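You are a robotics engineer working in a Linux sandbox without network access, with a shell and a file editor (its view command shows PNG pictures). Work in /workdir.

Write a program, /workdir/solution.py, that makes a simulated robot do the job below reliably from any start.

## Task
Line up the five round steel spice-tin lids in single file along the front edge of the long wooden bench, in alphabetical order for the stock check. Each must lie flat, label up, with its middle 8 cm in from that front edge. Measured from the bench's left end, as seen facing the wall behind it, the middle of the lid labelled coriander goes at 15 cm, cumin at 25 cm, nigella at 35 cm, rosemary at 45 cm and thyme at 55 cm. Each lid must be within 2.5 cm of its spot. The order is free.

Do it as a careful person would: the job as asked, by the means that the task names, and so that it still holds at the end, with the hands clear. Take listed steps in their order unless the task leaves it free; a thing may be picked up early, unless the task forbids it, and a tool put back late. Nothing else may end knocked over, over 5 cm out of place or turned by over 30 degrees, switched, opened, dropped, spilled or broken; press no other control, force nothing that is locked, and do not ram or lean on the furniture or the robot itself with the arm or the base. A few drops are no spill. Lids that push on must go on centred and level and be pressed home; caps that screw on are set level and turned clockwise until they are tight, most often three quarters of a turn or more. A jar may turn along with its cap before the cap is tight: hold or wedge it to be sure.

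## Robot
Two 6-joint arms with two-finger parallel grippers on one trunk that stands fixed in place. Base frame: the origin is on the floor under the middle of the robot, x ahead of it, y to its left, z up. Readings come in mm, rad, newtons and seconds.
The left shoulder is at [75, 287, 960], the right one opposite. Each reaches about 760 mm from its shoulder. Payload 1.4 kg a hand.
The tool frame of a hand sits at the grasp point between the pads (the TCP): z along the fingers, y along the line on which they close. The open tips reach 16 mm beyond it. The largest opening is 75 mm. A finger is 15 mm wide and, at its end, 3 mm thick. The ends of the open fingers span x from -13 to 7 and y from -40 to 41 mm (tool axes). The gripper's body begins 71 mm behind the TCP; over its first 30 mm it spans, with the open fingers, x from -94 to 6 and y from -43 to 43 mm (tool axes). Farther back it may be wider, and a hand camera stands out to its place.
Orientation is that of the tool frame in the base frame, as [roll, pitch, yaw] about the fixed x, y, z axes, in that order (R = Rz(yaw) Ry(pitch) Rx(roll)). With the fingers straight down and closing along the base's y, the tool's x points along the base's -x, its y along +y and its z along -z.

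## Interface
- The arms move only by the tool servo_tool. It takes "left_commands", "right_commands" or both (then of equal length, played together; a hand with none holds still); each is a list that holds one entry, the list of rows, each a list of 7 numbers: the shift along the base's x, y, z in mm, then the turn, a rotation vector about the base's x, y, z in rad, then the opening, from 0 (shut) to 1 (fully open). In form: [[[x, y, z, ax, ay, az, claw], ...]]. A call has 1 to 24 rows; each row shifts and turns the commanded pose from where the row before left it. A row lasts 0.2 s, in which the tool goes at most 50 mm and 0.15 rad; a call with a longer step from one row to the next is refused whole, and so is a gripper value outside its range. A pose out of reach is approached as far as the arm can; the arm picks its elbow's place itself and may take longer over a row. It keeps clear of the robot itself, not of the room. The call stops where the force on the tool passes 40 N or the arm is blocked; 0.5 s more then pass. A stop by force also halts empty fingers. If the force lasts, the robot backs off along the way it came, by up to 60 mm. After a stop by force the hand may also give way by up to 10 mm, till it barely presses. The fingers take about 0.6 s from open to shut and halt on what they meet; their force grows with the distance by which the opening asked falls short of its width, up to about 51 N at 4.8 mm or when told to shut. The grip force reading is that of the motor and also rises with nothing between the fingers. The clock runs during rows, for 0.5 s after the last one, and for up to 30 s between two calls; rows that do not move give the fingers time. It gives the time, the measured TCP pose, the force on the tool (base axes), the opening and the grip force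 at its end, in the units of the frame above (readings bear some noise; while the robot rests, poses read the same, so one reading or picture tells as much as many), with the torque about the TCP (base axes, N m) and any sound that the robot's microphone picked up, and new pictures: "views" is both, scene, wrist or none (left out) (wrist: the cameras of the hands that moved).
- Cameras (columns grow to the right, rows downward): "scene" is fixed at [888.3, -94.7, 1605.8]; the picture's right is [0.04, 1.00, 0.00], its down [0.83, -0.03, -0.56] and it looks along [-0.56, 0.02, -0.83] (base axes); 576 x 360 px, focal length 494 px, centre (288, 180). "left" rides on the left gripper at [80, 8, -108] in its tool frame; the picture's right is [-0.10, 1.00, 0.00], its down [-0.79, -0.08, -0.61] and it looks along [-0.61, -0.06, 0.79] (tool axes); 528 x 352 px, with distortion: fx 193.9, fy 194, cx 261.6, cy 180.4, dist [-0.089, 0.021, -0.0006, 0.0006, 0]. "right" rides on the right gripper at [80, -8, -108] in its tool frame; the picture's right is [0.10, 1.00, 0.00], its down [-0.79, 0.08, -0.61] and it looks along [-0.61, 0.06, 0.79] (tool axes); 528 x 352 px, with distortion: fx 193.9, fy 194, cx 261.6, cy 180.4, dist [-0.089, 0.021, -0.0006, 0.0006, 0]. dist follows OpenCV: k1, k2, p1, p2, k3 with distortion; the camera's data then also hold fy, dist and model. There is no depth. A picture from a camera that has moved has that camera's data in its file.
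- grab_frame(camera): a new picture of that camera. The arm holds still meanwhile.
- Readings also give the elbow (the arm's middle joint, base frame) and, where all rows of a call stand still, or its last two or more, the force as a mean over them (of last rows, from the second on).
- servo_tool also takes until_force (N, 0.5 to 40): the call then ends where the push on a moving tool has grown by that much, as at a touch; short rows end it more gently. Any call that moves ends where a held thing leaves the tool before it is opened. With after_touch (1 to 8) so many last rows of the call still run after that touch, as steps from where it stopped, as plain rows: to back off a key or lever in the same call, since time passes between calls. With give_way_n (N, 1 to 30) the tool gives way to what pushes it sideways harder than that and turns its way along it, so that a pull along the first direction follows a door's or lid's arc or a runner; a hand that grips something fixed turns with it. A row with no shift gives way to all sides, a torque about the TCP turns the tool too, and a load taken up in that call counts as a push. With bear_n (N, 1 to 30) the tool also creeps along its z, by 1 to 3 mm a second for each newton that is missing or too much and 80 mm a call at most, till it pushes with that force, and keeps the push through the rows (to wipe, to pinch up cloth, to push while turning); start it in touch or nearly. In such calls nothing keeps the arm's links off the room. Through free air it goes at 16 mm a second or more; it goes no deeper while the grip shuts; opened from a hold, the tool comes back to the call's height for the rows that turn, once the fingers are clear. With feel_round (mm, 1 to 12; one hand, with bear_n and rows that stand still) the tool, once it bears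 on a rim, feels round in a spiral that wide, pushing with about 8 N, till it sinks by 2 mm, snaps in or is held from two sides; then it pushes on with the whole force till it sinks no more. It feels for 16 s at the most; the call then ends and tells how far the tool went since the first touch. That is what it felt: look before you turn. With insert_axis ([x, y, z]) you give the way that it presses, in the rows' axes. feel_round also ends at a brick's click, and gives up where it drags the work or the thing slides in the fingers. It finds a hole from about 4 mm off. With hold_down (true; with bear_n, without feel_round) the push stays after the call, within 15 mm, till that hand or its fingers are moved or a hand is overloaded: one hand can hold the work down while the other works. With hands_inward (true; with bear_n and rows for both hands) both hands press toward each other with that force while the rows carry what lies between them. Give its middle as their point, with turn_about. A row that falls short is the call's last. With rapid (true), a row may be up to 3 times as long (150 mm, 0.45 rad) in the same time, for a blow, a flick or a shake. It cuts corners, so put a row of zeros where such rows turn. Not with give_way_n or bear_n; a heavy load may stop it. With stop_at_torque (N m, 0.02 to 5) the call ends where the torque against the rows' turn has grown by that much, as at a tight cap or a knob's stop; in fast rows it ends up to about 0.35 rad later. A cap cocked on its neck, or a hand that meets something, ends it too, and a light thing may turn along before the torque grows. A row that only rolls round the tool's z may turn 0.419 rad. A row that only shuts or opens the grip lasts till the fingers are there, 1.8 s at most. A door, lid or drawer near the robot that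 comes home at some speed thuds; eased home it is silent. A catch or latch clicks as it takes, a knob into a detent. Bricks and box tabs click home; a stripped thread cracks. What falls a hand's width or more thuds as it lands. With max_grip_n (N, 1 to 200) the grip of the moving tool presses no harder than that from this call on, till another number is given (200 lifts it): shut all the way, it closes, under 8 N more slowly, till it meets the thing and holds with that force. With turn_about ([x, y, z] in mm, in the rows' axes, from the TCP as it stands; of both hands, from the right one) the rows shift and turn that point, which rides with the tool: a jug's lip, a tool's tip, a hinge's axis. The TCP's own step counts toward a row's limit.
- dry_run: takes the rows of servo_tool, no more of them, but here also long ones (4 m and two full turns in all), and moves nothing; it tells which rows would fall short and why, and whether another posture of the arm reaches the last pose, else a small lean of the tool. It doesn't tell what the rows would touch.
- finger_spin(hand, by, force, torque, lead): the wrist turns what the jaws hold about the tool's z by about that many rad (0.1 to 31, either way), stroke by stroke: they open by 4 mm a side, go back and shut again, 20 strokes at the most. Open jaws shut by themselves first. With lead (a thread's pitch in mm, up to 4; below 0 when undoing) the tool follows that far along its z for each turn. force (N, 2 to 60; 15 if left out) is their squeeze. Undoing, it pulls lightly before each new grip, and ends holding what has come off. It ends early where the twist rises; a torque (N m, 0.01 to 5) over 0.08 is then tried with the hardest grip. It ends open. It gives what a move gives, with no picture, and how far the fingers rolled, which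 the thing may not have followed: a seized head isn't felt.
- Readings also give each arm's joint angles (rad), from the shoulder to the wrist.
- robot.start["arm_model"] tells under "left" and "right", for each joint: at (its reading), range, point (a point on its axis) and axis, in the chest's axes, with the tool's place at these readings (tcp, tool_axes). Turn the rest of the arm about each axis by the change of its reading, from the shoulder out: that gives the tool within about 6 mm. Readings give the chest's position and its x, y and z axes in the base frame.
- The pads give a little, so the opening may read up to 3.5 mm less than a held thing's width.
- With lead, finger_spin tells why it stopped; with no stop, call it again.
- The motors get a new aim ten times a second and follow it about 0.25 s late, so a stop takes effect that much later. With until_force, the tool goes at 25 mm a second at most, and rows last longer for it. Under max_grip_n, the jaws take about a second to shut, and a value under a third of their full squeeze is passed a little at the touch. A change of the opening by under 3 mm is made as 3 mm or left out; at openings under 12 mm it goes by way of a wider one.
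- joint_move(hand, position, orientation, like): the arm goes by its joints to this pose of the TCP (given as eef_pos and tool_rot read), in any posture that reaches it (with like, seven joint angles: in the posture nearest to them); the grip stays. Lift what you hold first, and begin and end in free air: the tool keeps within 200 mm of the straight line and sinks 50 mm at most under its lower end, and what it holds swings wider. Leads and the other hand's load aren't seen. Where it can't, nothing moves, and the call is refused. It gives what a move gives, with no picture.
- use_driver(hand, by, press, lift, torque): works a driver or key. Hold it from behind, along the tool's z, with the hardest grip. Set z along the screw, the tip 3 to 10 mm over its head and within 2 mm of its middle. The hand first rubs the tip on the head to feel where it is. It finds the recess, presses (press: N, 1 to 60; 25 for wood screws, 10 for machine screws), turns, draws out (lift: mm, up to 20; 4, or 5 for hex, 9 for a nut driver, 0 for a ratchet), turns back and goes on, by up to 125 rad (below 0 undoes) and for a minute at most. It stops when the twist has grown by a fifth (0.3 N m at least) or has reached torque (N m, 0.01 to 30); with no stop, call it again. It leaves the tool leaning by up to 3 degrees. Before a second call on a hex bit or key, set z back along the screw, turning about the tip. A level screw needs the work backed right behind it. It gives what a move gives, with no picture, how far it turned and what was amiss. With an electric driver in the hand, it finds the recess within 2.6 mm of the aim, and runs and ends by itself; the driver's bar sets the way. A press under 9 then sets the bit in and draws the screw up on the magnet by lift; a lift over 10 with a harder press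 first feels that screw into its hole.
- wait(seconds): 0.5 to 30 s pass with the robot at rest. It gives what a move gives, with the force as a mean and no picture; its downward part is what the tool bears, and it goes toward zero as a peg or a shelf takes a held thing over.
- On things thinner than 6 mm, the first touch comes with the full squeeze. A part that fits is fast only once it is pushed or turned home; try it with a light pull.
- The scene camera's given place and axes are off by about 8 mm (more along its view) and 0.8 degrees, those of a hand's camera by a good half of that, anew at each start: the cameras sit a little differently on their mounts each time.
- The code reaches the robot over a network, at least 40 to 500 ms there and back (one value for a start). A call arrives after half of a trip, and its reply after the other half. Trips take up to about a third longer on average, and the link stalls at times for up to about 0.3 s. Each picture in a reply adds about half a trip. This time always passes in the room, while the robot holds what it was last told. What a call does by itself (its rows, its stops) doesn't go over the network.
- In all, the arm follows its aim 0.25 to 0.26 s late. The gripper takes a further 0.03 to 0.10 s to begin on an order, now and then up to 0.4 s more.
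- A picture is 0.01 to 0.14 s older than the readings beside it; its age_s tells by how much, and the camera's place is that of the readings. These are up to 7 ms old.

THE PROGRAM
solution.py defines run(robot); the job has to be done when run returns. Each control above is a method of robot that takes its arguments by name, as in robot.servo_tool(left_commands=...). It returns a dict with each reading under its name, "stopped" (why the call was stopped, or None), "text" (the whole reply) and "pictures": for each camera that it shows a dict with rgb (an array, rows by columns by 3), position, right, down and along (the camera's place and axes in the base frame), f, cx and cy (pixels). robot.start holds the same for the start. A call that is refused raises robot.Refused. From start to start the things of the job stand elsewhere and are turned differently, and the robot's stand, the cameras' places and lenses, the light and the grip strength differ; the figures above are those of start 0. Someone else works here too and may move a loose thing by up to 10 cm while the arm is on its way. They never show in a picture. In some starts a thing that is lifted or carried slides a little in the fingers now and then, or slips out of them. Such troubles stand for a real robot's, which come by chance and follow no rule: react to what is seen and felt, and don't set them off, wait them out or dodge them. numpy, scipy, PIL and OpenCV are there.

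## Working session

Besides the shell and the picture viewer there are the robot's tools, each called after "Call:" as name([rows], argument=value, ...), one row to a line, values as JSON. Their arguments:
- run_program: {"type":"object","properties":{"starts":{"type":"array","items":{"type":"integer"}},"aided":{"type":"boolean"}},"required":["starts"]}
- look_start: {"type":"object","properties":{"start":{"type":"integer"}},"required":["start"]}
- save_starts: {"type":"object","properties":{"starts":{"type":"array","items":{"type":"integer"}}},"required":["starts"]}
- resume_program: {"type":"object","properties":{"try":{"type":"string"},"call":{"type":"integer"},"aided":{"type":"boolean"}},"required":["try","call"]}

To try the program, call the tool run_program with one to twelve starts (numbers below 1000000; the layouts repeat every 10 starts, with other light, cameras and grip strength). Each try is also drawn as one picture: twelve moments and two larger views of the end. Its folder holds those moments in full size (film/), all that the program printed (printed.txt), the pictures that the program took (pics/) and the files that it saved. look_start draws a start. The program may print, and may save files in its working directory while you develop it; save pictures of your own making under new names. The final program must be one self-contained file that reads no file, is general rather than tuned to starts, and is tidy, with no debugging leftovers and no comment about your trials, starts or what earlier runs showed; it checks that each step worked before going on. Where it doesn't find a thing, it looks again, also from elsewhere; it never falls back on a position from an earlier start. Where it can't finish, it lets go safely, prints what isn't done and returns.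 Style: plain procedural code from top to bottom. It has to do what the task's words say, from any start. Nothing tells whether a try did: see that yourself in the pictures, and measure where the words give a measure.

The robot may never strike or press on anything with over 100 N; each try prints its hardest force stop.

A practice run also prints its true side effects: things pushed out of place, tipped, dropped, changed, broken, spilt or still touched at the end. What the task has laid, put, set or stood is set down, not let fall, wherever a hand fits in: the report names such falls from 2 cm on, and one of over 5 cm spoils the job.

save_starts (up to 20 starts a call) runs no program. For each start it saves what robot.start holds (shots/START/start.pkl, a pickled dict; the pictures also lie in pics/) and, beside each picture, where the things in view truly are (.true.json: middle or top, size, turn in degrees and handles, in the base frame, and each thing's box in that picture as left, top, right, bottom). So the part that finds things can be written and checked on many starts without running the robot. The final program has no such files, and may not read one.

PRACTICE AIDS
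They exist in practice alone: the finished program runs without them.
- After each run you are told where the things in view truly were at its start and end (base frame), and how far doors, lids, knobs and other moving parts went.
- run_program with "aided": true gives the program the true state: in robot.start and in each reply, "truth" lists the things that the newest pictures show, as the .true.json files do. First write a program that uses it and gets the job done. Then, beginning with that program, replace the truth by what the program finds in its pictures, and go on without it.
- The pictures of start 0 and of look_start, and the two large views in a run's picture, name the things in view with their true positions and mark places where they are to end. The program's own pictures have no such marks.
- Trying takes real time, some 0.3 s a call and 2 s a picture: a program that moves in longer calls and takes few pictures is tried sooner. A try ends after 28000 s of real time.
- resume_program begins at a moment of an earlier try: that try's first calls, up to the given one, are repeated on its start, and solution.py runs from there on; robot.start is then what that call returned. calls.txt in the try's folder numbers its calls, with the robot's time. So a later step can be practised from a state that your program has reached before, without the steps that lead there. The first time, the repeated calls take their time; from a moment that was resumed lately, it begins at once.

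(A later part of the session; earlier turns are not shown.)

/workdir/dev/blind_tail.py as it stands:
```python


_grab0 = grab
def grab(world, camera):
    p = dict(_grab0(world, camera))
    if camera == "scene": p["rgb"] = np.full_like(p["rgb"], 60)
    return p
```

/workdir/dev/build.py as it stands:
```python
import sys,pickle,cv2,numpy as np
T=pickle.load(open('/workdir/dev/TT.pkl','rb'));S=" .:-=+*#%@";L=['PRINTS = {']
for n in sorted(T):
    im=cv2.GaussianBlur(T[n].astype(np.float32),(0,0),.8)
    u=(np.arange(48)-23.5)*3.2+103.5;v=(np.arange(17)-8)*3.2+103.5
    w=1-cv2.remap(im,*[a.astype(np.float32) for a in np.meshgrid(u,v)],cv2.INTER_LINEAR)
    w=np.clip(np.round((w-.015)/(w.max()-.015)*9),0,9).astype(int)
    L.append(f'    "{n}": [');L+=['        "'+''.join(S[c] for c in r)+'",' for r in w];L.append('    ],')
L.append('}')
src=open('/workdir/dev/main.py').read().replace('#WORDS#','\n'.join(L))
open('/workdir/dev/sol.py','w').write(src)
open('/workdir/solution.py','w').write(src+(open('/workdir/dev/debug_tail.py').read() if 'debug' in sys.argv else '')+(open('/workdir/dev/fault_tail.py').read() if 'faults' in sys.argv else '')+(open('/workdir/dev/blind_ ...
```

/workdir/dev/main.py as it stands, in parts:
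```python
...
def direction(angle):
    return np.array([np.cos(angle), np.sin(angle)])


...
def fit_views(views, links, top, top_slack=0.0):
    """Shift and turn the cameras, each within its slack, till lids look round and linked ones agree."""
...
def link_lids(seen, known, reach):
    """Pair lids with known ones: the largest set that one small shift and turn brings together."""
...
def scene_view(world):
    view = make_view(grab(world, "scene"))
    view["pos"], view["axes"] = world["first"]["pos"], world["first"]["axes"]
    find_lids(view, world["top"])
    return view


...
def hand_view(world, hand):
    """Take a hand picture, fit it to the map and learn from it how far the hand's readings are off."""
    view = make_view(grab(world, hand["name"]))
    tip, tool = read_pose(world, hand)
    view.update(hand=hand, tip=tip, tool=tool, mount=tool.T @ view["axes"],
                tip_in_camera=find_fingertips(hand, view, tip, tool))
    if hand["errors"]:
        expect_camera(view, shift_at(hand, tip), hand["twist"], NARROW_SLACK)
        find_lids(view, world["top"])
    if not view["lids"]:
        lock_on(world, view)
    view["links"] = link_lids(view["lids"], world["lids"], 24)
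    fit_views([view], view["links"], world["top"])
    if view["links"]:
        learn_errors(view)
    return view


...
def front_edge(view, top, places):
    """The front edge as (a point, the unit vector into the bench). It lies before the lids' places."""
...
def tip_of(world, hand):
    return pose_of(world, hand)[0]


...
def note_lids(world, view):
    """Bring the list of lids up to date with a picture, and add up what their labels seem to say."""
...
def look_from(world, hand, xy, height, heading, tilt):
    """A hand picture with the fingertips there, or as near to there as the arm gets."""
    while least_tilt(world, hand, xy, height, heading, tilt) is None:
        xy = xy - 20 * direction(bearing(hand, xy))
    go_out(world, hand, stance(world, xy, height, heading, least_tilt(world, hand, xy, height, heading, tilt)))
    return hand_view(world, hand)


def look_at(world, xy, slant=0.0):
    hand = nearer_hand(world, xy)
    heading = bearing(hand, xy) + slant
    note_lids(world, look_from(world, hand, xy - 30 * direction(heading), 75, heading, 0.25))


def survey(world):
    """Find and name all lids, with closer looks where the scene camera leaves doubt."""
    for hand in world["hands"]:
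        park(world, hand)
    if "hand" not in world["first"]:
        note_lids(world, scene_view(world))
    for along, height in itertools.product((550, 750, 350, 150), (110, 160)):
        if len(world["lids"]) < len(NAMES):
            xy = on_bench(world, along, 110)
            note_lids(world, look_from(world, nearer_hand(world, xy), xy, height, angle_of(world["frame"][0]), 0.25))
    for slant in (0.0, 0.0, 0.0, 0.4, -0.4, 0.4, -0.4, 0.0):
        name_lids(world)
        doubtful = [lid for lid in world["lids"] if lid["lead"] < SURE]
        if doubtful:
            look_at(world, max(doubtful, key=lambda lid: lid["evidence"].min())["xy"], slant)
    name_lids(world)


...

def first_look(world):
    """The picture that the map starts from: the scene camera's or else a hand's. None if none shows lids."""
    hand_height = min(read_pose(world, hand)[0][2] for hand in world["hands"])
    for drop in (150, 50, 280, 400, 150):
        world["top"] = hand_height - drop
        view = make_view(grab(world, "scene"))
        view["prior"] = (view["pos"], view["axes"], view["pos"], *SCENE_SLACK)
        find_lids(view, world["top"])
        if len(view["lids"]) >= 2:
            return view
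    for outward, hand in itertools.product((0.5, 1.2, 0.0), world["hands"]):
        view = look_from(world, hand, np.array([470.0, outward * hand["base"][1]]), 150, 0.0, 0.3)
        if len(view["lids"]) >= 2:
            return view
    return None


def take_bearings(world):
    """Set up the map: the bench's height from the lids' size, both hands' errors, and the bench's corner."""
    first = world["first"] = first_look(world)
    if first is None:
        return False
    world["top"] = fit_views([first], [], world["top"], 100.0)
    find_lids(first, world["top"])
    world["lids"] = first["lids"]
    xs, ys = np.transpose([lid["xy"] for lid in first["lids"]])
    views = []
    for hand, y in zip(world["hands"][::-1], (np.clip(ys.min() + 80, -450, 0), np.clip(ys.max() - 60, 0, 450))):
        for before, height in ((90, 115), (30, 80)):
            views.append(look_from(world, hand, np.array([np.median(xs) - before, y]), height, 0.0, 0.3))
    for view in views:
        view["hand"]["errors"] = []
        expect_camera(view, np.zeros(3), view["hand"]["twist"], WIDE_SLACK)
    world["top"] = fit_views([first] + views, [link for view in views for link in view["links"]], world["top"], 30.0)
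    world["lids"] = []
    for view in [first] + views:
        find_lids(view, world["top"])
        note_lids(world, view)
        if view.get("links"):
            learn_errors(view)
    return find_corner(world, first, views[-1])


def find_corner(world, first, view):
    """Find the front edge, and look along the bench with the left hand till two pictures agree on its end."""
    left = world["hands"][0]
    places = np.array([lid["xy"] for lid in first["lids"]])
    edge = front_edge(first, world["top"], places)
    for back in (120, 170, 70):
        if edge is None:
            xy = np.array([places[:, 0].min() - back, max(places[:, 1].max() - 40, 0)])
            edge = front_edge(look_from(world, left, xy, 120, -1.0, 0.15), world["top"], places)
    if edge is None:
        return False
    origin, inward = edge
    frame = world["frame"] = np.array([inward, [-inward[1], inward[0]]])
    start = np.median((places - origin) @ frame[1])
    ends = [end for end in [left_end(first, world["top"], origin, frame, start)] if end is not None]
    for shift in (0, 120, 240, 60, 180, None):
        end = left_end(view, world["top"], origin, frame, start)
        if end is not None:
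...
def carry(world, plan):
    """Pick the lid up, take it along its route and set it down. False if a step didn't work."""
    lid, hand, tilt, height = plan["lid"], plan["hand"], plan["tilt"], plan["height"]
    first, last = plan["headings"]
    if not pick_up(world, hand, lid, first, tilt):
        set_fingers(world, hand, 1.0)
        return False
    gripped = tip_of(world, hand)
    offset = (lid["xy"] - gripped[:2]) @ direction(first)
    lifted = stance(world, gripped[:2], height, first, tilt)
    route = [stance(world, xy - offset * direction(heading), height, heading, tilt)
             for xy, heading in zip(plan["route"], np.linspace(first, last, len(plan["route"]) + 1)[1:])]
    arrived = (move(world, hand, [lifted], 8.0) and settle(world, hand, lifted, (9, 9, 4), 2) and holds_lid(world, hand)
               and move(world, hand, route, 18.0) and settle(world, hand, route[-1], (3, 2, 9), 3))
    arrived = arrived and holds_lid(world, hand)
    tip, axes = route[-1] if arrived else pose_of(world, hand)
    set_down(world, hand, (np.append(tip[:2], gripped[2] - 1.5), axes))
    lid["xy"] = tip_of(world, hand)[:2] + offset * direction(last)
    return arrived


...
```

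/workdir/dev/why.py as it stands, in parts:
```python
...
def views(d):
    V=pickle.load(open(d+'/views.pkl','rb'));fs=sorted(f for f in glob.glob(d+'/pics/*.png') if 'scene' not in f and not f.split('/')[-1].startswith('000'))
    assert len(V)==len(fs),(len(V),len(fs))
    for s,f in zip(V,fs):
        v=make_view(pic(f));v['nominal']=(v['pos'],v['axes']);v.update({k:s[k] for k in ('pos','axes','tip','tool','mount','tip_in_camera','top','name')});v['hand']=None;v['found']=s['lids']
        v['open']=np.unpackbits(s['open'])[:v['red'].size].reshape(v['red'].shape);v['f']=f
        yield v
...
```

```bash
cd /workdir; ls runs; ls runs/013* | head -30; for d in runs/013*/*108* runs/013*108*; do [ -f $d/debug.txt ] && head -30 $d/debug.txt | cut -c1-260; done
```

```text
002_start3
003_start0
004_start1
004_start13
004_start14
004_start16
004_start18
004_start2
004_start3
004_start5
004_start7
004_start8
005_start0
006_start1
006_start2
006_start3
006_start4
006_start5
006_start6
006_start7
006_start8
006_start9
007_start0
008_start10
008_start11
008_start12
008_start13
008_start14
008_start15
008_start16
008_start17
008_start18
008_start19
008_start5
008_start8
009_start20
009_start21
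009_start22
009_start23
009_start24
009_start25
009_start26
009_start27
009_start28
009_start29
009_start30
009_start31
010_start100
010_start101
010_start102
010_start103
010_start104
010_start105
010_start106
010_start107
010_start108
010_start109
011_start104
011_start107
011_start110
011_start111
011_start112
011_start113
011_start114
011_start115
011_start116
011_start117
011_start118
011_start119
012_start120
012_start121
012_start123
012_start127
012_start128
013_start108
013_start120
013_start121
013_start123
013_start127
013_start128
runs/013_start108:
calls.txt
debug.txt
film
film.png
pics
printed.txt
solution.py
views.pkl

runs/013_start120:
calls.txt
debug.txt
film
film.png
pics
printed.txt
solution.py
views.pkl

runs/013_start121:
calls.txt
debug.txt
film
film.png
pics
printed.txt
solution.py
views.pkl

  4.5    move r 4 [ 234.  -479.4  150. ] err [ 1.3 -0.8 -0. ] F [1.1, 0.0, -0.1] w 75.1 
  6.6    move l 1 [470.  149.9 150. ] err [-2.7  1.5  4.8] F [-6.1, 2.8, -2.2] w 75.1 
  lock_on 3
  6.6   view l links 0 shift [0. 0. 0.] twist [0. 0. 0.] tipcam [ -6.6 -13.3 141.8] cor(554,-7|0.46 0.90 0.90) cor(494,-100|0.47 0.83 0.74) cum(694,531|0.25 0.85 0.83)
first 824.3655478444616 cor(554,-7|0.46 0.90 0.90) cor(494,-100|0.47 0.83 0.74) cum(694,531|0.25 0.85 0.83)
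 31.6    move l 4 [234.  479.2 150. ] err [-0.2 -3.3 -5.8] F [-3.8, -1.4, -1.1] w 75.1 
 36.8    move r 5 [462.8 -21.4 115. ] err [-1.3  0.6  4.1] F [-7.7, -6.5, -3.6] w 75.1 
  lock_on 4
 36.8   view r links 2 shift [-12.2  13.3 -24.6] twist [2.8 4.9 5.8] tipcam [ -6.6 -20.6 140.8] nig(465,-260|0.48 0.94 0.90) cum(554,-4|0.49 0.96 0.95) ros(533,-188|0.42 0.89 0.87) cor(493,-104|0.61 0.85 0.78)
 48.8    move r 1 [522.8 -21.4  80. ] err [-3.2 -0.3 -2.6] F [-8.6, -4.8, -1.9] w 75.1 
 48.8   view r links 1 shift [-23.9  14.7 -34.1] twist [5.6 2.7 5.1] tipcam [ -6.5 -20.6 141. ] cor(494,-101|0.90 0.97 0.91) ros(539,-193|0.56 0.97 0.92) cum(550,1|0.64 0.97 0.90)
 55.5    move r 5 [ 234.  -479.4  150. ] err [ 4.8  3.1 -3.5] F [1.8, -1.8, 0.4] w 75.1 
 58.1    move l 3 [462.8 450.  115. ] err [-1.9 -0.   2.7] F [-8.7, -3.5, -2.3] w 75.1 
  lock_on 1
 58.1   view l links 0 shift [0. 0. 0.] twist [0. 0. 0.] tipcam [ -6.3 -12.6 140.8] ros(685,655|0.18 0.91 0.91)
 65.8    move l 1 [522.8 450.   80. ] err [0.9 0.8 0.3] F [-6.8, -1.6, -0.1] w 75.1 
  lock_on 0
 65.8   view l links 0 shift [0. 0. 0.] twist [0. 0. 0.] tipcam [ -6.4 -12.4 140.3] 
 82.4    move l 1 [390.  492.3 120. ] err [ 2.7  2.8 -7. ] F [3.6, 1.7, 1.3] w 75.1 
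  lock_on 0
 82.4   view l links 0 shift [0. 0. 0.] twist [0. 0. 0.] tipcam [ -6.3 -12.3 140.4] 
  left_end 413.1171145775492
  left_end 363.6171145775492
 88.2    move l 1 [411.2 175.2 110. ] err [-5.4 -2.6  5. ] F [-2.1, 1.6, -0.5] w 75.1 
  lock_on 3
 88.2   view l links 0 shift [0. 0. 0.] twist [0. 0. 0.] tipcam [ -6.4 -12.4 140.5] nig(487,-306|0.16 0.84 0.81) cor(512,-148|0.22 0.81 0.79) nig(596,469|0.28 0.92 0.92)
  left_end 371.1171145775492
102.1    move l 1 [415.8 204.8 110. ] err [2.9 1.2 3. ] F [-0.5, -0.3, 0.4] w 75.1 
  lock_on 1
102.1   view l links 0 shift [0. 0. 0.] twist [0. 0. 0.] tipcam [ -6.4 -12.5 140.7] cum(606,-70|0.17 0.84 0.79)
```

```bash
cd /workdir; cp dev/main.py dev/main_v4.py; grep -h "^first\|  scene " runs/009_*/debug.txt runs/011_*/debug.txt | grep -o "|[0-9.]*" | tr -d '|' | sort -n | uniq -c | head -20; for d in runs/009_*; do echo $d $(awk '/BEARINGS/{exit} /view/{printf "%s%s ", $3, $5}' $d/debug.txt); done
```

```text
      4 0.21
      2 0.22
      8 0.23
      7 0.24
     20 0.25
     17 0.26
     16 0.27
     10 0.28
     11 0.29
     27 0.30
      7 0.31
     52 0.32
     22 0.33
     32 0.34
     74 0.35
     44 0.36
     48 0.37
     45 0.38
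     73 0.39
     76 0.40
runs/009_start20 r3 r5 l5 l4 l3 l2
runs/009_start21 r4 r5 l2 l4
runs/009_start22 r4 r5 l5 l4
runs/009_start23 r4 r5 l4 l4
runs/009_start24 r4 r5 l4 l4 l4 l3
runs/009_start25 r3 r4 l5 l4
runs/009_start26 r3 r5 l4 l4
runs/009_start27 r3 r3 l5 l4
runs/009_start28 r3 r5 l4 l4 l3
runs/009_start29 r5 r5 l3 l3 l3 l3
runs/009_start30 r4 r5 l4 l4 l1 l0
runs/009_start31 r4 r5 l4 l3
```

View /workdir/start0/pics/000_scene.png

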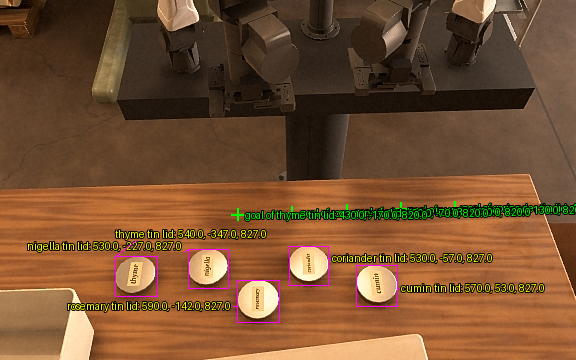

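```bash
cd /workdir; python3 - <<'E'
p='dev/main.py';s=open(p).read()
def R(a,b):
    global s
    assert s.count(a)==1,(a,s.count(a))
    s=s.replace(a,b)
R('''    view["links"] = link_lids(view["lids"], world["lids"], 24)
    fit_views([view], view["links"], world["top"])
''','''    near, far = (link_lids(view["lids"], world["lids"], reach) for reach in (24, 48))
    view["links"] = far if len(far) > 1 and not near else near
    fit_views([view], view["links"], world["top"])
''')
R('''        note_lids(world, scene_view(world))
    for along, height''','''        note_lids(world, scene_view(world))
    for lid in [lid for lid in world["lids"] if not lid["seen"]]:
        look_at(world, lid["xy"])
    world["lids"] = [lid for lid in world["lids"] if lid["seen"]]
    for along, height''')
R('''    lid["xy"] = tip_of(world, hand)[:2] + offset * direction(last)
    return arrived''','''    lid.update(xy=tip_of(world, hand)[:2] + offset * direction(last), seen=0)
    return arrived''')
R('''        view = look_from(world, hand, np.array([470.0, outward * hand["base"][1]]), 150, 0.0, 0.3)
        if len(view["lids"]) >= 2:
            return view''','''        view = look_from(world, hand, np.array([470.0, outward * hand["base"][1]]), 150, 0.0, 0.3)
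        if len(plain_lids(view)) >= 3:
            return view''')
R('''def first_look(world):''','''def plain_lids(view):
    """The lids of a picture that are seen well enough to start a map from."""
    return [lid for lid in view["lids"] if "hand" not in view or lid["sharpness"] > 0.3]


def first_look(world):''')
R('''        if len(view["lids"]) >= 2:
            return view''','''        if len(plain_lids(view)) >= 2:
            return view''')
R('''    world["lids"] = first["lids"]
    xs, ys = np.transpose([lid["xy"] for lid in first["lids"]])
''','''    world["lids"] = plain_lids(first)
    if not world["lids"]:
        return False
    places = np.array([lid["xy"] for lid in world["lids"]])
    xs, ys = places.T
''')
R('''    return find_corner(world, first, views[-1])


def find_corner(world, first, view):''','''    return find_corner(world, first, views[-1], places)


def find_corner(world, first, view, places):''')
R('''    places = np.array([lid["xy"] for lid in first["lids"]])
    edge = front_edge''','''    edge = front_edge''')
R('''            edge = front_edge(look_from(world, left, xy, 120, -1.0, 0.15), world["top"], places)
''','''            view = look_from(world, left, xy, 120, -1.0, 0.15)
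            edge = front_edge(view, world["top"], places) if len(view["links"]) > 1 else None
''')
open(p,'w').write(s)
E
python3 dev/build.py debug; python3 -c "import ast;ast.parse(open('solution.py').read())"; python3 -m pyflakes dev/sol.py 2>&1 | head; cat dev/summ.py; cat dev/endstat.py
```

```text
python3.13: No module named pyflakes
import sys,glob,re
for d in sorted(glob.glob('/workdir/runs/%s_start*'%sys.argv[1]),key=lambda d:int(d.split('start')[-1])):
    L=open(d+'/debug.txt').read().splitlines()
    b=[l for l in L if 'BEARINGS' in l]
    c=[(l.split()[2][:3]+('' if l.split()[3]=='True' else '!')) for l in L if 'CARRY' in l]
    v=[l for l in L if ' view ' in l]
    n=[int(l.split('links')[1].split()[0]) for l in v]
    print(d.split('/')[-1],re.sub(r'(\.\d)\d+',r'\1',b[0][15:]) if b else None,'|',' '.join(c[:14]),'| views',len(v),'links0',n.count(0),'links1',n.count(1),'stops',sum(bool(re.search(r'w [\d.]+ \S',l)) for l in L if ' move ' in l))
import sys,glob,re,json,numpy as np
rows=[]
for run in sys.argv[1:]:
  for d in sorted(glob.glob('/workdir/runs/%s_start*'%run),key=lambda d:int(d.split('start')[-1])):
    s=int(d.split('start')[-1]);t=json.load(open(glob.glob(f'/workdir/shots/{s%10}/**/*scene*.true.json',recursive=True)[0]))
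    T={x['name'][:3]:complex(*(x.get('centre') or x['top'])[:2]) for x in t['things']}
    corner=T['lon']+complex(-130,830)
    L=open(d+'/debug.txt').read().splitlines()
    sv=next(l for l in L if 'SURVEY' in l)
    M={m[0]:complex(float(m[1]),float(m[2])) for m in re.findall(r'(\w{3})\((-?\d+),(-?\d+) miss',sv)}
    k=list(M);a=np.array([T[i] for i in k]);b=np.array([M[i] for i in k])
    A=np.vdot(a-a.mean(),b-b.mean())/np.vdot(a-a.mean(),a-a.mean())
    f=lambda z:(z-a.mean())*A+b.mean()
    bl=next(l for l in L if 'BEARINGS' in l);c=[float(v) for v in bl.split('[')[1].split(']')[0].split()];ang=float(bl.split()[-1])
    ends=[l.split()[1] for l in L if 'left_end' in l];last=float(ends[-1])
    e=c[1]-f(corner).imag
    errs=[None if x=='None' else round(float(x)-last+e,1) for x in ends]
    print(s,'scale %.3f'%abs(A),'angle err %.2f'%(ang-np.degrees(np.angle(A))),'x err %.1f'%(c[0]-f(corner).real),'end errs',errs)
```

```bash
cd /workdir; python3 - <<'E'
p='dev/main.py';s=open(p).read()
a='''            view = look_from(world, left, xy, 120, -1.0, 0.15)
            edge = front_edge(view, world["top"], places) if len(view["links"]) > 1 else None
'''
b='''            look = look_from(world, left, xy, 120, -1.0, 0.15)
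            edge = front_edge(look, world["top"], places) if len(look["links"]) > 1 else None
'''
assert a in s
open(p,'w').write(s.replace(a,b))
E
python3 dev/build.py debug; python3 -c "import ast;ast.parse(open('solution.py').read())"
```

```text
(no output)
```

Call:
run_program(starts=[38,48,40,50,32,33,34,35,36,37,39,41])

```text
start 38: the program ran to its end; ended at 292 s after 110 calls; force stops 0; side effects: none; picture: runs/014_start38/film.png
truly, at the start (base frame, mm): coriander tin lid middle [530.0, -125.0, 827.0], turned 180.0 degrees; long bench top [480.0, -500.0, 820.0], turned 180.0 degrees; cumin tin lid middle [570.0, -15.0, 827.0], turned 180.0 degrees; nigella tin lid middle [530.0, -295.0, 827.0], turned 180.0 degrees; rosemary tin lid middle [590.0, -210.0, 827.0], turned 180.0 degrees; thyme tin lid middle [540.0, -415.0, 827.0], turned 180.0 degrees
truly, at the end (base frame, mm): coriander tin lid middle [423.0, 183.0, 827.0], turned -155.0 degrees; long bench top [480.0, -500.0, 820.0], turned 180.0 degrees; cumin tin lid middle [432.0, 84.0, 827.0], turned -163.0 degrees; nigella tin lid middle [434.0, -18.0, 827.0], turned -143.0 degrees; rosemary tin lid middle [431.0, -115.0, 827.0], turned -163.0 degrees; thyme tin lid middle [429.0, -220.0, 827.0], turned -154.0 degrees
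Done: all five lids lie at their spots.

start 48: the program ran to its end; ended at 279 s after 107 calls; force stops 0; side effects: none; picture: runs/014_start48/film.png
truly, at the start (base frame, mm): coriander tin lid middle [530.0, -125.0, 827.0], turned 180.0 degrees; long bench top [480.0, -500.0, 820.0], turned 180.0 degrees; cumin tin lid middle [570.0, -15.0, 827.0], turned 180.0 degrees; nigella tin lid middle [530.0, -295.0, 827.0], turned 180.0 degrees; rosemary tin lid middle [590.0, -210.0, 827.0], turned 180.0 degrees; thyme tin lid middle [540.0, -415.0, 827.0], turned 180.0 degrees
truly, at the end (base frame, mm): coriander tin lid middle [424.0, 180.0, 827.0], turned -156.0 degrees; long bench top [480.0, -500.0, 820.0], turned 180.0 degrees; cumin tin lid middle [433.0, 79.0, 827.0], turned -163.0 degrees; nigella tin lid middle [433.0, -24.0, 827.0], turned -144.0 degrees; rosemary tin lid middle [431.0, -122.0, 827.0], turned -164.0 degrees; thyme tin lid middle [429.0, -224.0, 827.0], turned -154.0 degrees
Done: all five lids lie at their spots.

start 40: the program ran to its end; ended at 302 s after 106 calls; force stops 0; side effects: none; picture: runs/014_start40/film.png
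truly, at the start (base frame, mm): coriander tin lid middle [530.0, -57.0, 827.0], turned 180.0 degrees; long bench top [480.0, -450.0, 820.0], turned 180.0 degrees; cumin tin lid middle [570.0, 53.0, 827.0], turned 180.0 degrees; nigella tin lid middle [530.0, -227.0, 827.0], turned 180.0 degrees; rosemary tin lid middle [590.0, -142.0, 827.0], turned 180.0 degrees; thyme tin lid middle [540.0, -347.0, 827.0], turned 180.0 degrees
truly, at the end (base frame, mm): coriander tin lid middle [433.0, 232.0, 827.0], turned -153.0 degrees; long bench top [480.0, -450.0, 820.0], turned 180.0 degrees; cumin tin lid middle [431.0, 130.0, 827.0], turned -179.0 degrees; nigella tin lid middle [438.0, 40.0, 827.0], turned -147.0 degrees; rosemary tin lid middle [434.0, -65.0, 827.0], turned -166.0 degrees; thyme tin lid middle [433.0, -164.0, 827.0], turned -155.0 degrees
Done: all five lids lie at their spots.

start 50: the program ran to its end; ended at 304 s after 119 calls; force stops 0; side effects: none; picture: runs/014_start50/film.png
truly, at the start (base frame, mm): coriander tin lid middle [530.0, -57.0, 827.0], turned 180.0 degrees; long bench top [480.0, -450.0, 820.0], turned 180.0 degrees; cumin tin lid middle [570.0, 53.0, 827.0], turned 180.0 degrees; nigella tin lid middle [530.0, -227.0, 827.0], turned 180.0 degrees; rosemary tin lid middle [590.0, -142.0, 827.0], turned 180.0 degrees; thyme tin lid middle [540.0, -347.0, 827.0], turned 180.0 degrees
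truly, at the end (base frame, mm): coriander tin lid middle [424.0, 229.0, 827.0], turned -153.0 degrees; long bench top [480.0, -450.0, 820.0], turned 180.0 degrees; cumin tin lid middle [422.0, 130.0, 827.0], turned -179.0 degrees; nigella tin lid middle [430.0, 39.0, 827.0], turned -148.0 degrees; rosemary tin lid middle [424.0, -66.0, 827.0], turned -164.0 degrees; thyme tin lid middle [429.0, -165.0, 827.0], turned -158.0 degrees
Done: all five lids lie at their spots.

start 32: the program ran to its end; ended at 283 s after 117 calls; force stops 0; side effects: none; picture: runs/014_start32/film.png
truly, at the start (base frame, mm): coriander tin lid middle [580.0, 155.0, 827.0], turned 180.0 degrees; long bench top [530.0, -450.0, 820.0], turned 180.0 degrees; cumin tin lid middle [620.0, 265.0, 827.0], turned 180.0 degrees; nigella tin lid middle [580.0, -15.0, 827.0], turned 180.0 degrees; rosemary tin lid middle [640.0, 70.0, 827.0], turned 180.0 degrees; thyme tin lid middle [590.0, -135.0, 827.0], turned 180.0 degrees
truly, at the end (base frame, mm): coriander tin lid middle [463.0, 230.0, 827.0], turned -174.0 degrees; long bench top [530.0, -450.0, 820.0], turned 180.0 degrees; cumin tin lid middle [461.0, 132.0, 827.0], turned 161.0 degrees; nigella tin lid middle [469.0, 37.0, 827.0], turned 177.0 degrees; rosemary tin lid middle [461.0, -66.0, 827.0], turned 159.0 degrees; thyme tin lid middle [462.0, -167.0, 827.0], turned -180.0 degrees
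Done: all five lids lie at their spots.

start 33: the program ran to its end; ended at 273 s after 107 calls; force stops 0; side effects: none; picture: runs/014_start33/film.png
truly, at the start (base frame, mm): coriander tin lid middle [530.0, 193.0, 827.0], turned 180.0 degrees; long bench top [480.0, -400.0, 820.0], turned 180.0 degrees; cumin tin lid middle [570.0, 303.0, 827.0], turned 180.0 degrees; nigella tin lid middle [530.0, 23.0, 827.0], turned 180.0 degrees; rosemary tin lid middle [590.0, 108.0, 827.0], turned 180.0 degrees; thyme tin lid middle [540.0, -97.0, 827.0], turned 180.0 degrees
truly, at the end (base frame, mm): coriander tin lid middle [427.0, 281.0, 827.0], turned -170.0 degrees; long bench top [480.0, -400.0, 820.0], turned 180.0 degrees; cumin tin lid middle [427.0, 178.0, 827.0], turned 161.0 degrees; nigella tin lid middle [429.0, 80.0, 827.0], turned 180.0 degrees; rosemary tin lid middle [428.0, -19.0, 827.0], turned 159.0 degrees; thyme tin lid middle [429.0, -117.0, 827.0], turned -176.0 degrees
Done: all five lids lie at their spots.

start 34: the program ran to its end; ended at 313 s after 113 calls; force stops 0; side effects: none; picture: runs/014_start34/film.png
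truly, at the start (base frame, mm): coriander tin lid middle [530.0, -15.0, 827.0], turned 180.0 degrees; long bench top [480.0, -450.0, 820.0], turned 180.0 degrees; cumin tin lid middle [570.0, 95.0, 827.0], turned 180.0 degrees; nigella tin lid middle [530.0, -185.0, 827.0], turned 180.0 degrees; rosemary tin lid middle [590.0, -100.0, 827.0], turned 180.0 degrees; thyme tin lid middle [540.0, -305.0, 827.0], turned 180.0 degrees
truly, at the end (base frame, mm): coriander tin lid middle [433.0, 224.0, 827.0], turned -158.0 degrees; long bench top [480.0, -450.0, 820.0], turned 180.0 degrees; cumin tin lid middle [432.0, 125.0, 827.0], turned 173.0 degrees; nigella tin lid middle [439.0, 22.0, 827.0], turned -158.0 degrees; rosemary tin lid middle [433.0, -79.0, 827.0], turned -170.0 degrees; thyme tin lid middle [432.0, -181.0, 827.0], turned -161.0 degrees
Done: all five lids lie at their spots.

start 35: the program ran to its end; ended at 272 s after 112 calls; force stops 0; side effects: none; picture: runs/014_start35/film.png
truly, at the start (base frame, mm): coriander tin lid middle [530.0, 237.0, 827.0], turned 180.0 degrees; long bench top [480.0, -400.0, 820.0], turned 180.0 degrees; cumin tin lid middle [570.0, 347.0, 827.0], turned 180.0 degrees; nigella tin lid middle [530.0, 67.0, 827.0], turned 180.0 degrees; rosemary tin lid middle [590.0, 152.0, 827.0], turned 180.0 degrees; thyme tin lid middle [540.0, -53.0, 827.0], turned 180.0 degrees
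truly, at the end (base frame, mm): coriander tin lid middle [430.0, 282.0, 827.0], turned -175.0 degrees; long bench top [480.0, -400.0, 820.0], turned 180.0 degrees; cumin tin lid middle [430.0, 180.0, 827.0], turned 157.0 degrees; nigella tin lid middle [432.0, 82.0, 827.0], turned 176.0 degrees; rosemary tin lid middle [431.0, -17.0, 827.0], turned 155.0 degrees; thyme tin lid middle [433.0, -116.0, 827.0], turned 179.0 degrees
Done: all five lids lie at their spots.

start 36: the program ran to its end; ended at 613 s after 281 calls; force stops 0; side effects: coriander tin/cap on the floor; cumin tin/cap on the floor; nigella tin/cap on the floor; rosemary tin/cap on the floor; thyme tin/cap on the floor; coriander tin/cap was dropped, not set down; picture: runs/014_start36/film.png
truly, at the start (base frame, mm): coriander tin lid middle [580.0, 55.0, 827.0], turned 180.0 degrees; long bench top [530.0, -450.0, 820.0], turned 180.0 degrees; cumin tin lid middle [620.0, 165.0, 827.0], turned 180.0 degrees; nigella tin lid middle [580.0, -115.0, 827.0], turned 180.0 degrees; rosemary tin lid middle [640.0, -30.0, 827.0], turned 180.0 degrees; thyme tin lid middle [590.0, -235.0, 827.0], turned 180.0 degrees
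truly, at the end (base frame, mm): coriander tin lid middle [307.0, -6.0, 7.0], turned -32.0 degrees; long bench top [530.0, -450.0, 820.0], turned 180.0 degrees; cumin tin lid middle [440.0, -64.0, 7.0], turned -102.0 degrees; rosemary tin lid middle [270.0, -250.0, 7.0], turned 173.0 degrees; thyme tin lid middle [261.0, -356.0, 7.0], turned 153.0 degrees
Not done: not at their spots: coriander, cumin, nigella, rosemary, thyme

start 37: the program ran to its end; ended at 313 s after 105 calls; force stops 0; side effects: none; picture: runs/014_start37/film.png
truly, at the start (base frame, mm): coriander tin lid middle [530.0, 270.0, 827.0], turned 180.0 degrees; long bench top [480.0, -400.0, 820.0], turned 180.0 degrees; cumin tin lid middle [570.0, 380.0, 827.0], turned 180.0 degrees; nigella tin lid middle [530.0, 100.0, 827.0], turned 180.0 degrees; rosemary tin lid middle [590.0, 185.0, 827.0], turned 180.0 degrees; thyme tin lid middle [540.0, -20.0, 827.0], turned 180.0 degrees
truly, at the end (base frame, mm): coriander tin lid middle [430.0, 279.0, 827.0], turned 180.0 degrees; long bench top [480.0, -400.0, 820.0], turned 180.0 degrees; cumin tin lid middle [428.0, 181.0, 827.0], turned 153.0 degrees; nigella tin lid middle [429.0, 80.0, 827.0], turned 167.0 degrees; rosemary tin lid middle [429.0, -21.0, 827.0], turned 153.0 degrees; thyme tin lid middle [425.0, -116.0, 827.0], turned 176.0 degrees
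Done: all five lids lie at their spots.

start 39: the program ran to its end; ended at 288 s after 115 calls; force stops 0; side effects: none; picture: runs/014_start39/film.png
truly, at the start (base frame, mm): coriander tin lid middle [530.0, -7.0, 827.0], turned 180.0 degrees; long bench top [480.0, -400.0, 820.0], turned 180.0 degrees; cumin tin lid middle [570.0, 103.0, 827.0], turned 180.0 degrees; nigella tin lid middle [530.0, -177.0, 827.0], turned 180.0 degrees; rosemary tin lid middle [590.0, -92.0, 827.0], turned 180.0 degrees; thyme tin lid middle [540.0, -297.0, 827.0], turned 180.0 degrees
truly, at the end (base frame, mm): coriander tin lid middle [425.0, 281.0, 827.0], turned -149.0 degrees; long bench top [480.0, -400.0, 820.0], turned 180.0 degrees; cumin tin lid middle [425.0, 182.0, 827.0], turned -177.0 degrees; nigella tin lid middle [428.0, 84.0, 827.0], turned -149.0 degrees; rosemary tin lid middle [424.0, -20.0, 827.0], turned -161.0 degrees; thyme tin lid middle [425.0, -116.0, 827.0], turned -154.0 degrees
Done: all five lids lie at their spots.

start 41: the program ran to its end; ended at 307 s after 113 calls; force stops 0; side effects: none; picture: runs/014_start41/film.png
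truly, at the start (base frame, mm): coriander tin lid middle [580.0, 79.0, 827.0], turned 180.0 degrees; long bench top [530.0, -450.0, 820.0], turned 180.0 degrees; cumin tin lid middle [620.0, 189.0, 827.0], turned 180.0 degrees; nigella tin lid middle [580.0, -91.0, 827.0], turned 180.0 degrees; rosemary tin lid middle [640.0, -6.0, 827.0], turned 180.0 degrees; thyme tin lid middle [590.0, -211.0, 827.0], turned 180.0 degrees
truly, at the end (base frame, mm): coriander tin lid middle [476.0, 230.0, 827.0], turned -167.0 degrees; long bench top [530.0, -450.0, 820.0], turned 180.0 degrees; cumin tin lid middle [476.0, 133.0, 827.0], turned 170.0 degrees; nigella tin lid middle [478.0, 32.0, 827.0], turned -163.0 degrees; rosemary tin lid middle [479.0, -65.0, 827.0], turned 166.0 degrees; thyme tin lid middle [478.0, -165.0, 827.0], turned -172.0 degrees
Done: all five lids lie at their spots.
```

```bash
cd /workdir; python3 dev/summ.py 014; python3 dev/endstat.py 014; grep -v "   move\|fingers" runs/014_start36/debug.txt | head -40 | cut -c1-300; ls runs/014_start36/pics | head -20
```

```text
014_start32 True top 811.6 corner [386.5 381.3] angle -0.3 | cor thy nig cum ros | views 19 links0 0 links1 3 stops 0
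014_start33 True top 810.9 corner [342.  434.3] angle 0.5 | cor thy nig cum ros | views 18 links0 0 links1 2 stops 0
014_start34 True top 814.9 corner [349.4 369.6] angle 0.0 | cum nig thy ros cor | views 18 links0 0 links1 1 stops 0
014_start35 True top 814.2 corner [352.6 440.4] angle 0.3 | cor nig thy cum ros | views 17 links0 0 links1 3 stops 0
014_start36 True top 814.8 corner [157.1 176.8] angle 0.0 | thy nig cor cum ros | views 72 links0 48 links1 6 stops 0
014_start37 True top 816.8 corner [354.5 429.8] angle -0.8 | cor nig thy ros cum | views 18 links0 0 links1 3 stops 0
014_start38 True top 819.4 corner [345.3 335.5] angle 0.3 | cum nig thy cor ros | views 19 links0 0 links1 2 stops 0
014_start39 True top 816.8 corner [342.1 433.9] angle 0.0 | cum nig thy cor ros | views 19 links0 0 links1 3 stops 0
014_start40 True top 818.3 corner [354.8 384.2] angle -0.4 | cum nig thy cor ros | views 19 links0 0 links1 2 stops 0
014_start41 True top 821.2 corner [397.1 382.1] angle -0.3 | thy nig cor cum ros | views 17 links0 0 links1 2 stops 0
014_start48 True top 824.9 corner [351.9 327.7] angle 0.0 | cum nig thy cor ros | views 18 links0 0 links1 2 stops 0
014_start50 True top 819.9 corner [338.5 383.1] angle 0.2 | cum nig thy cor ros | views 19 links0 0 links1 4 stops 0
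32 scale 1.003 angle err 0.11 x err -17.0 end errs [np.float64(140.9), np.float64(-0.1), np.float64(-0.1)]
33 scale 1.004 angle err 0.10 x err -1.4 end errs [np.float64(1.7), np.float64(0.2)]
34 scale 0.992 angle err -0.35 x err 3.2 end errs [np.float64(-13.7), None, np.float64(-1.7)]
35 scale 1.005 angle err 0.25 x err 0.1 end errs [np.float64(4.1), np.float64(-0.4)]
36 scale 1.003 angle err -0.13 x err -246.2 end errs [np.float64(-195.0), None, np.float64(-202.5)]
37 scale 1.003 angle err -0.28 x err 0.5 end errs [np.float64(-3.8), np.float64(-0.8)]
38 scale 1.000 angle err 0.09 x err -1.8 end errs [np.float64(8.7), None, np.float64(4.2)]
39 scale 1.007 angle err -0.07 x err -1.6 end errs [np.float64(-0.9), None, np.float64(-0.9)]
40 scale 1.007 angle err -0.62 x err 9.3 end errs [np.float64(1.7), None, np.float64(1.7)]
41 scale 1.006 angle err 0.04 x err -3.1 end errs [np.float64(-4.2), np.float64(0.3)]
48 scale 0.995 angle err -0.07 x err -0.3 end errs [np.float64(-2.6), None, np.float64(1.9)]
50 scale 0.997 angle err 0.29 x err -6.3 end errs [np.float64(3.7), None, np.float64(2.2)]
first 824.4144931746264 thy(597,-250|0.51 0.94 0.82) cor(588,36|0.34 0.93 0.91) cum(627,144|0.29 0.93 0.92) nig(587,-132|0.43 0.91 0.87) ros(647,-48|0.37 0.89 0.86)
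  lock_on 5
 14.3   view r links 5 shift [  8.4 -12.3  -4.4] twist [ 0.4 -0.5  1.2] tipcam [  0.9 -18.8 149.3] nig(593,-129|0.52 0.98 0.89) cor(595,42|0.37 0.96 0.94) thy(602,-249|0.50 0.96 0.87) cum(629,149|0.26 0.96 0.94) ros(652,-45|0.35 0.92 0.88)
 29.9   view r links 5 shift [  8.9 -13.3  -3.3] twist [0.4 0.3 0.8] tipcam [  0.9 -18.7 149.3] nig(593,-129|0.72 0.98 0.82) thy(602,-250|0.66 0.97 0.83) ros(653,-44|0.41 0.96 0.93) cor(593,42|0.45 0.97 0.93) cum(632,150|0.29 0.94 0.90)
  lock_on 3
 41.3   view l links 3 shift [ 11.8 -17.4   0.1] twist [-1.3 -0.7  0.2] tipcam [  1.6 -21.  133.8] cor(593,41|0.60 0.98 0.94) nig(593,-130|0.43 0.98 0.90) thy(602,-249|0.32 0.96 0.93)
 56.9   view l links 3 shift [  9.5 -18.3  -1.2] twist [-1.4 -1.   0.4] tipcam [  1.7 -21.  133.8] cor(593,41|0.74 0.98 0.93) ros(652,-44|0.41 0.98 0.94) nig(593,-130|0.45 0.96 0.88)
  left_end 180.5504929973768
  left_end None
 76.1   view l links 2 shift [-1.  -4.9 10.1] twist [-1. -1.  0.] tipcam [  1.5 -21.5 134.1] cor(585,53|0.19 0.98 0.96) cum(625,165|0.17 0.97 0.97)
  left_end 173.0504929973768
 76.1 BEARINGS True top 814.8507211467596 corner [157.1 176.8] angle 0.003951687389223326
 83.5   scene thy(595,-237|0.50 0.94 0.82) cum(624,164|0.28 0.92 0.91) cor(585,54|0.33 0.92 0.91) nig(585,-117|0.42 0.91 0.86) ros(645,-31|0.36 0.89 0.86)
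 83.5 SURVEY cor(585,54 miss 349 lead 4.9) nig(585,-117 miss 352 lead 5.9) ros(645,-31 miss 474 lead 3.6) thy(595,-237 miss 383 lead 2.7) cum(624,164 miss 454 lead 2.7)
 83.5 PLAN ('thyme', 'right', 6, array([ 32. ,   6.8, -22.4]), array([ 237.2, -373.2]), 19.0)
 91.7   view r links 3 shift [ 1.2 -3.6 -1.4] twist [0.1 0.6 1.1] tipcam [  0.9 -18.7 149.4] nig(586,-116|0.41 0.97 0.86) thy(595,-237|0.53 0.98 0.86) ros(643,-32|0.23 0.90 0.88)
 96.4   view r links 3 shift [ 1.2 -5.4 -2.7] twist [-0.2  0.5  1.1] tipcam [  0.8 -18.7 149.5] thy(594,-238|0.49 0.98 0.87) nig(587,-115|0.35 0.97 0.85) ros(643,-29|0.18 0.92 0.89)
119.1 CARRY thyme True
121.7   scene cor(585,54|0.33 0.93 0.91) nig(585,-117|0.42 0.91 0.86) cum(624,164|0.28 0.91 0.90) ros(645,-31|0.36 0.89 0.86)
  lock_on 0
126.0   view r links 0 shift [ 0.9 -5.4 -2.9] twist [-0.2  0.5  1.1] tipcam [  0.9 -18.7 149.4] 
  lock_on 0
132.8   view r links 0 shift [ 0.9 -5.4 -2.9] twist [-0.2  0.5  1.1] tipcam [  0.9 -18.7 149.3] 
  lock_on 0
137.7   view r links 0 shift [ 0.9 -5.3 -2.9] twist [-0.2  0.5  1.1] tipcam [  0.9 -18.7 149.3] 
  lock_on 0
143.3   view r links 0 shift [ 1.  -7.9 -3.2] twist [-0.2  0.5  1.1] tipcam [  0.9 -18.7 149.3] 
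  lock_on 0
149.2   view r links 0 shift [ 1.  -8.  -3.2] twist [-0.2  0.5  1.1] tipcam [  0.9 -18.7 149.3] 
156.5   view r links 1 shift [-0.6 -3.6  0.4] twist [-0.2 -0.5  1.1] tipcam [  0.9 -18.7 149.3] nig(585,-117|0.19 0.93 0.92)
159.0   view r links 1 shift [ 1.4 -3.3  3.6] twist [0.  0.2 1.1] tipcam [  0.9 -18.7 149.3] nig(584,-117|0.20 0.97 0.94)
171.2   view l links 2 shift [-4.8 -5.7 10.4] twist [ 0.1 -1.1  0. ] tipcam [  1.5 -21.5 133.9] cor(585,54|0.19 0.97 0.93) ros(646,-32|0.15 0.91 0.88)
174.1   view l links 2 shift [-5.4 -6.1  9. ] twist [-0.  -1.4  0. ] tipcam [  1.5 -21.5 133.9] cor(585,55|0.21 0.97 0.94) ros(644,-32|0.17 0.93 0.92)
179.0   view l links 2 shift [ 0.8 -3.4 -1.4] twist [-1.8 -0.8  0.3] tipcam [  1.5 -21.6 134. ] cor(585,54|0.64 0.99 0.93) cum(625,164|0.76 0.98 0.84) ros(644,-31|0.32 0.98 0.94) nig(584,-116|0.30 0.91 0.88)
179.0 SURVEY ros(644,-31 miss 474 lead 4.1) cor(585,54 miss 349 lead 6.5) nig(584,-116 miss 352 lead 9.1) cum(625,164 miss 455 lead 1.8)
179.0 PLAN ('nigella', 'right', 7, array([32. , 19.3, 35.6]), array([ 237.2, -173.2]), 19.0)
190.2   view r links 2 shift [ 1.  -3.3 -2.7] twist [0.1 0.7 0.9] tipcam [  0.9 -18.7 149.2] nig(584,-117|0.50 0.98 0.86) cor(585,54|0.25 0.94 0.91)
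195.2   view r links 2 shift [-0.6 -4.7 -1.5] twist [-0.2  1.5  1.7] tipcam [  0.9 -18.7 149.3] nig(585,-118|0.49 0.98 0.86) ros(584,62|0.21 0.87 0.83)
213.6 CARRY nigella True
216.5   scene cor(585,54|0.33 0.92 0.91) cum(624,164|0.28 0.92 0.91) ros(645,-31|0.36 0.89 0.86)
000_left.json
000_left.png
000_right.json
000_right.png
000_scene.json
000_scene.png
001_scene.json
001_scene.png
005_right.json
005_right.png
008_right.json
008_right.png
012_left.json
012_left.png
015_left.json
015_left.png
018_left.json
018_left.png
021_scene.json
021_scene.png
```

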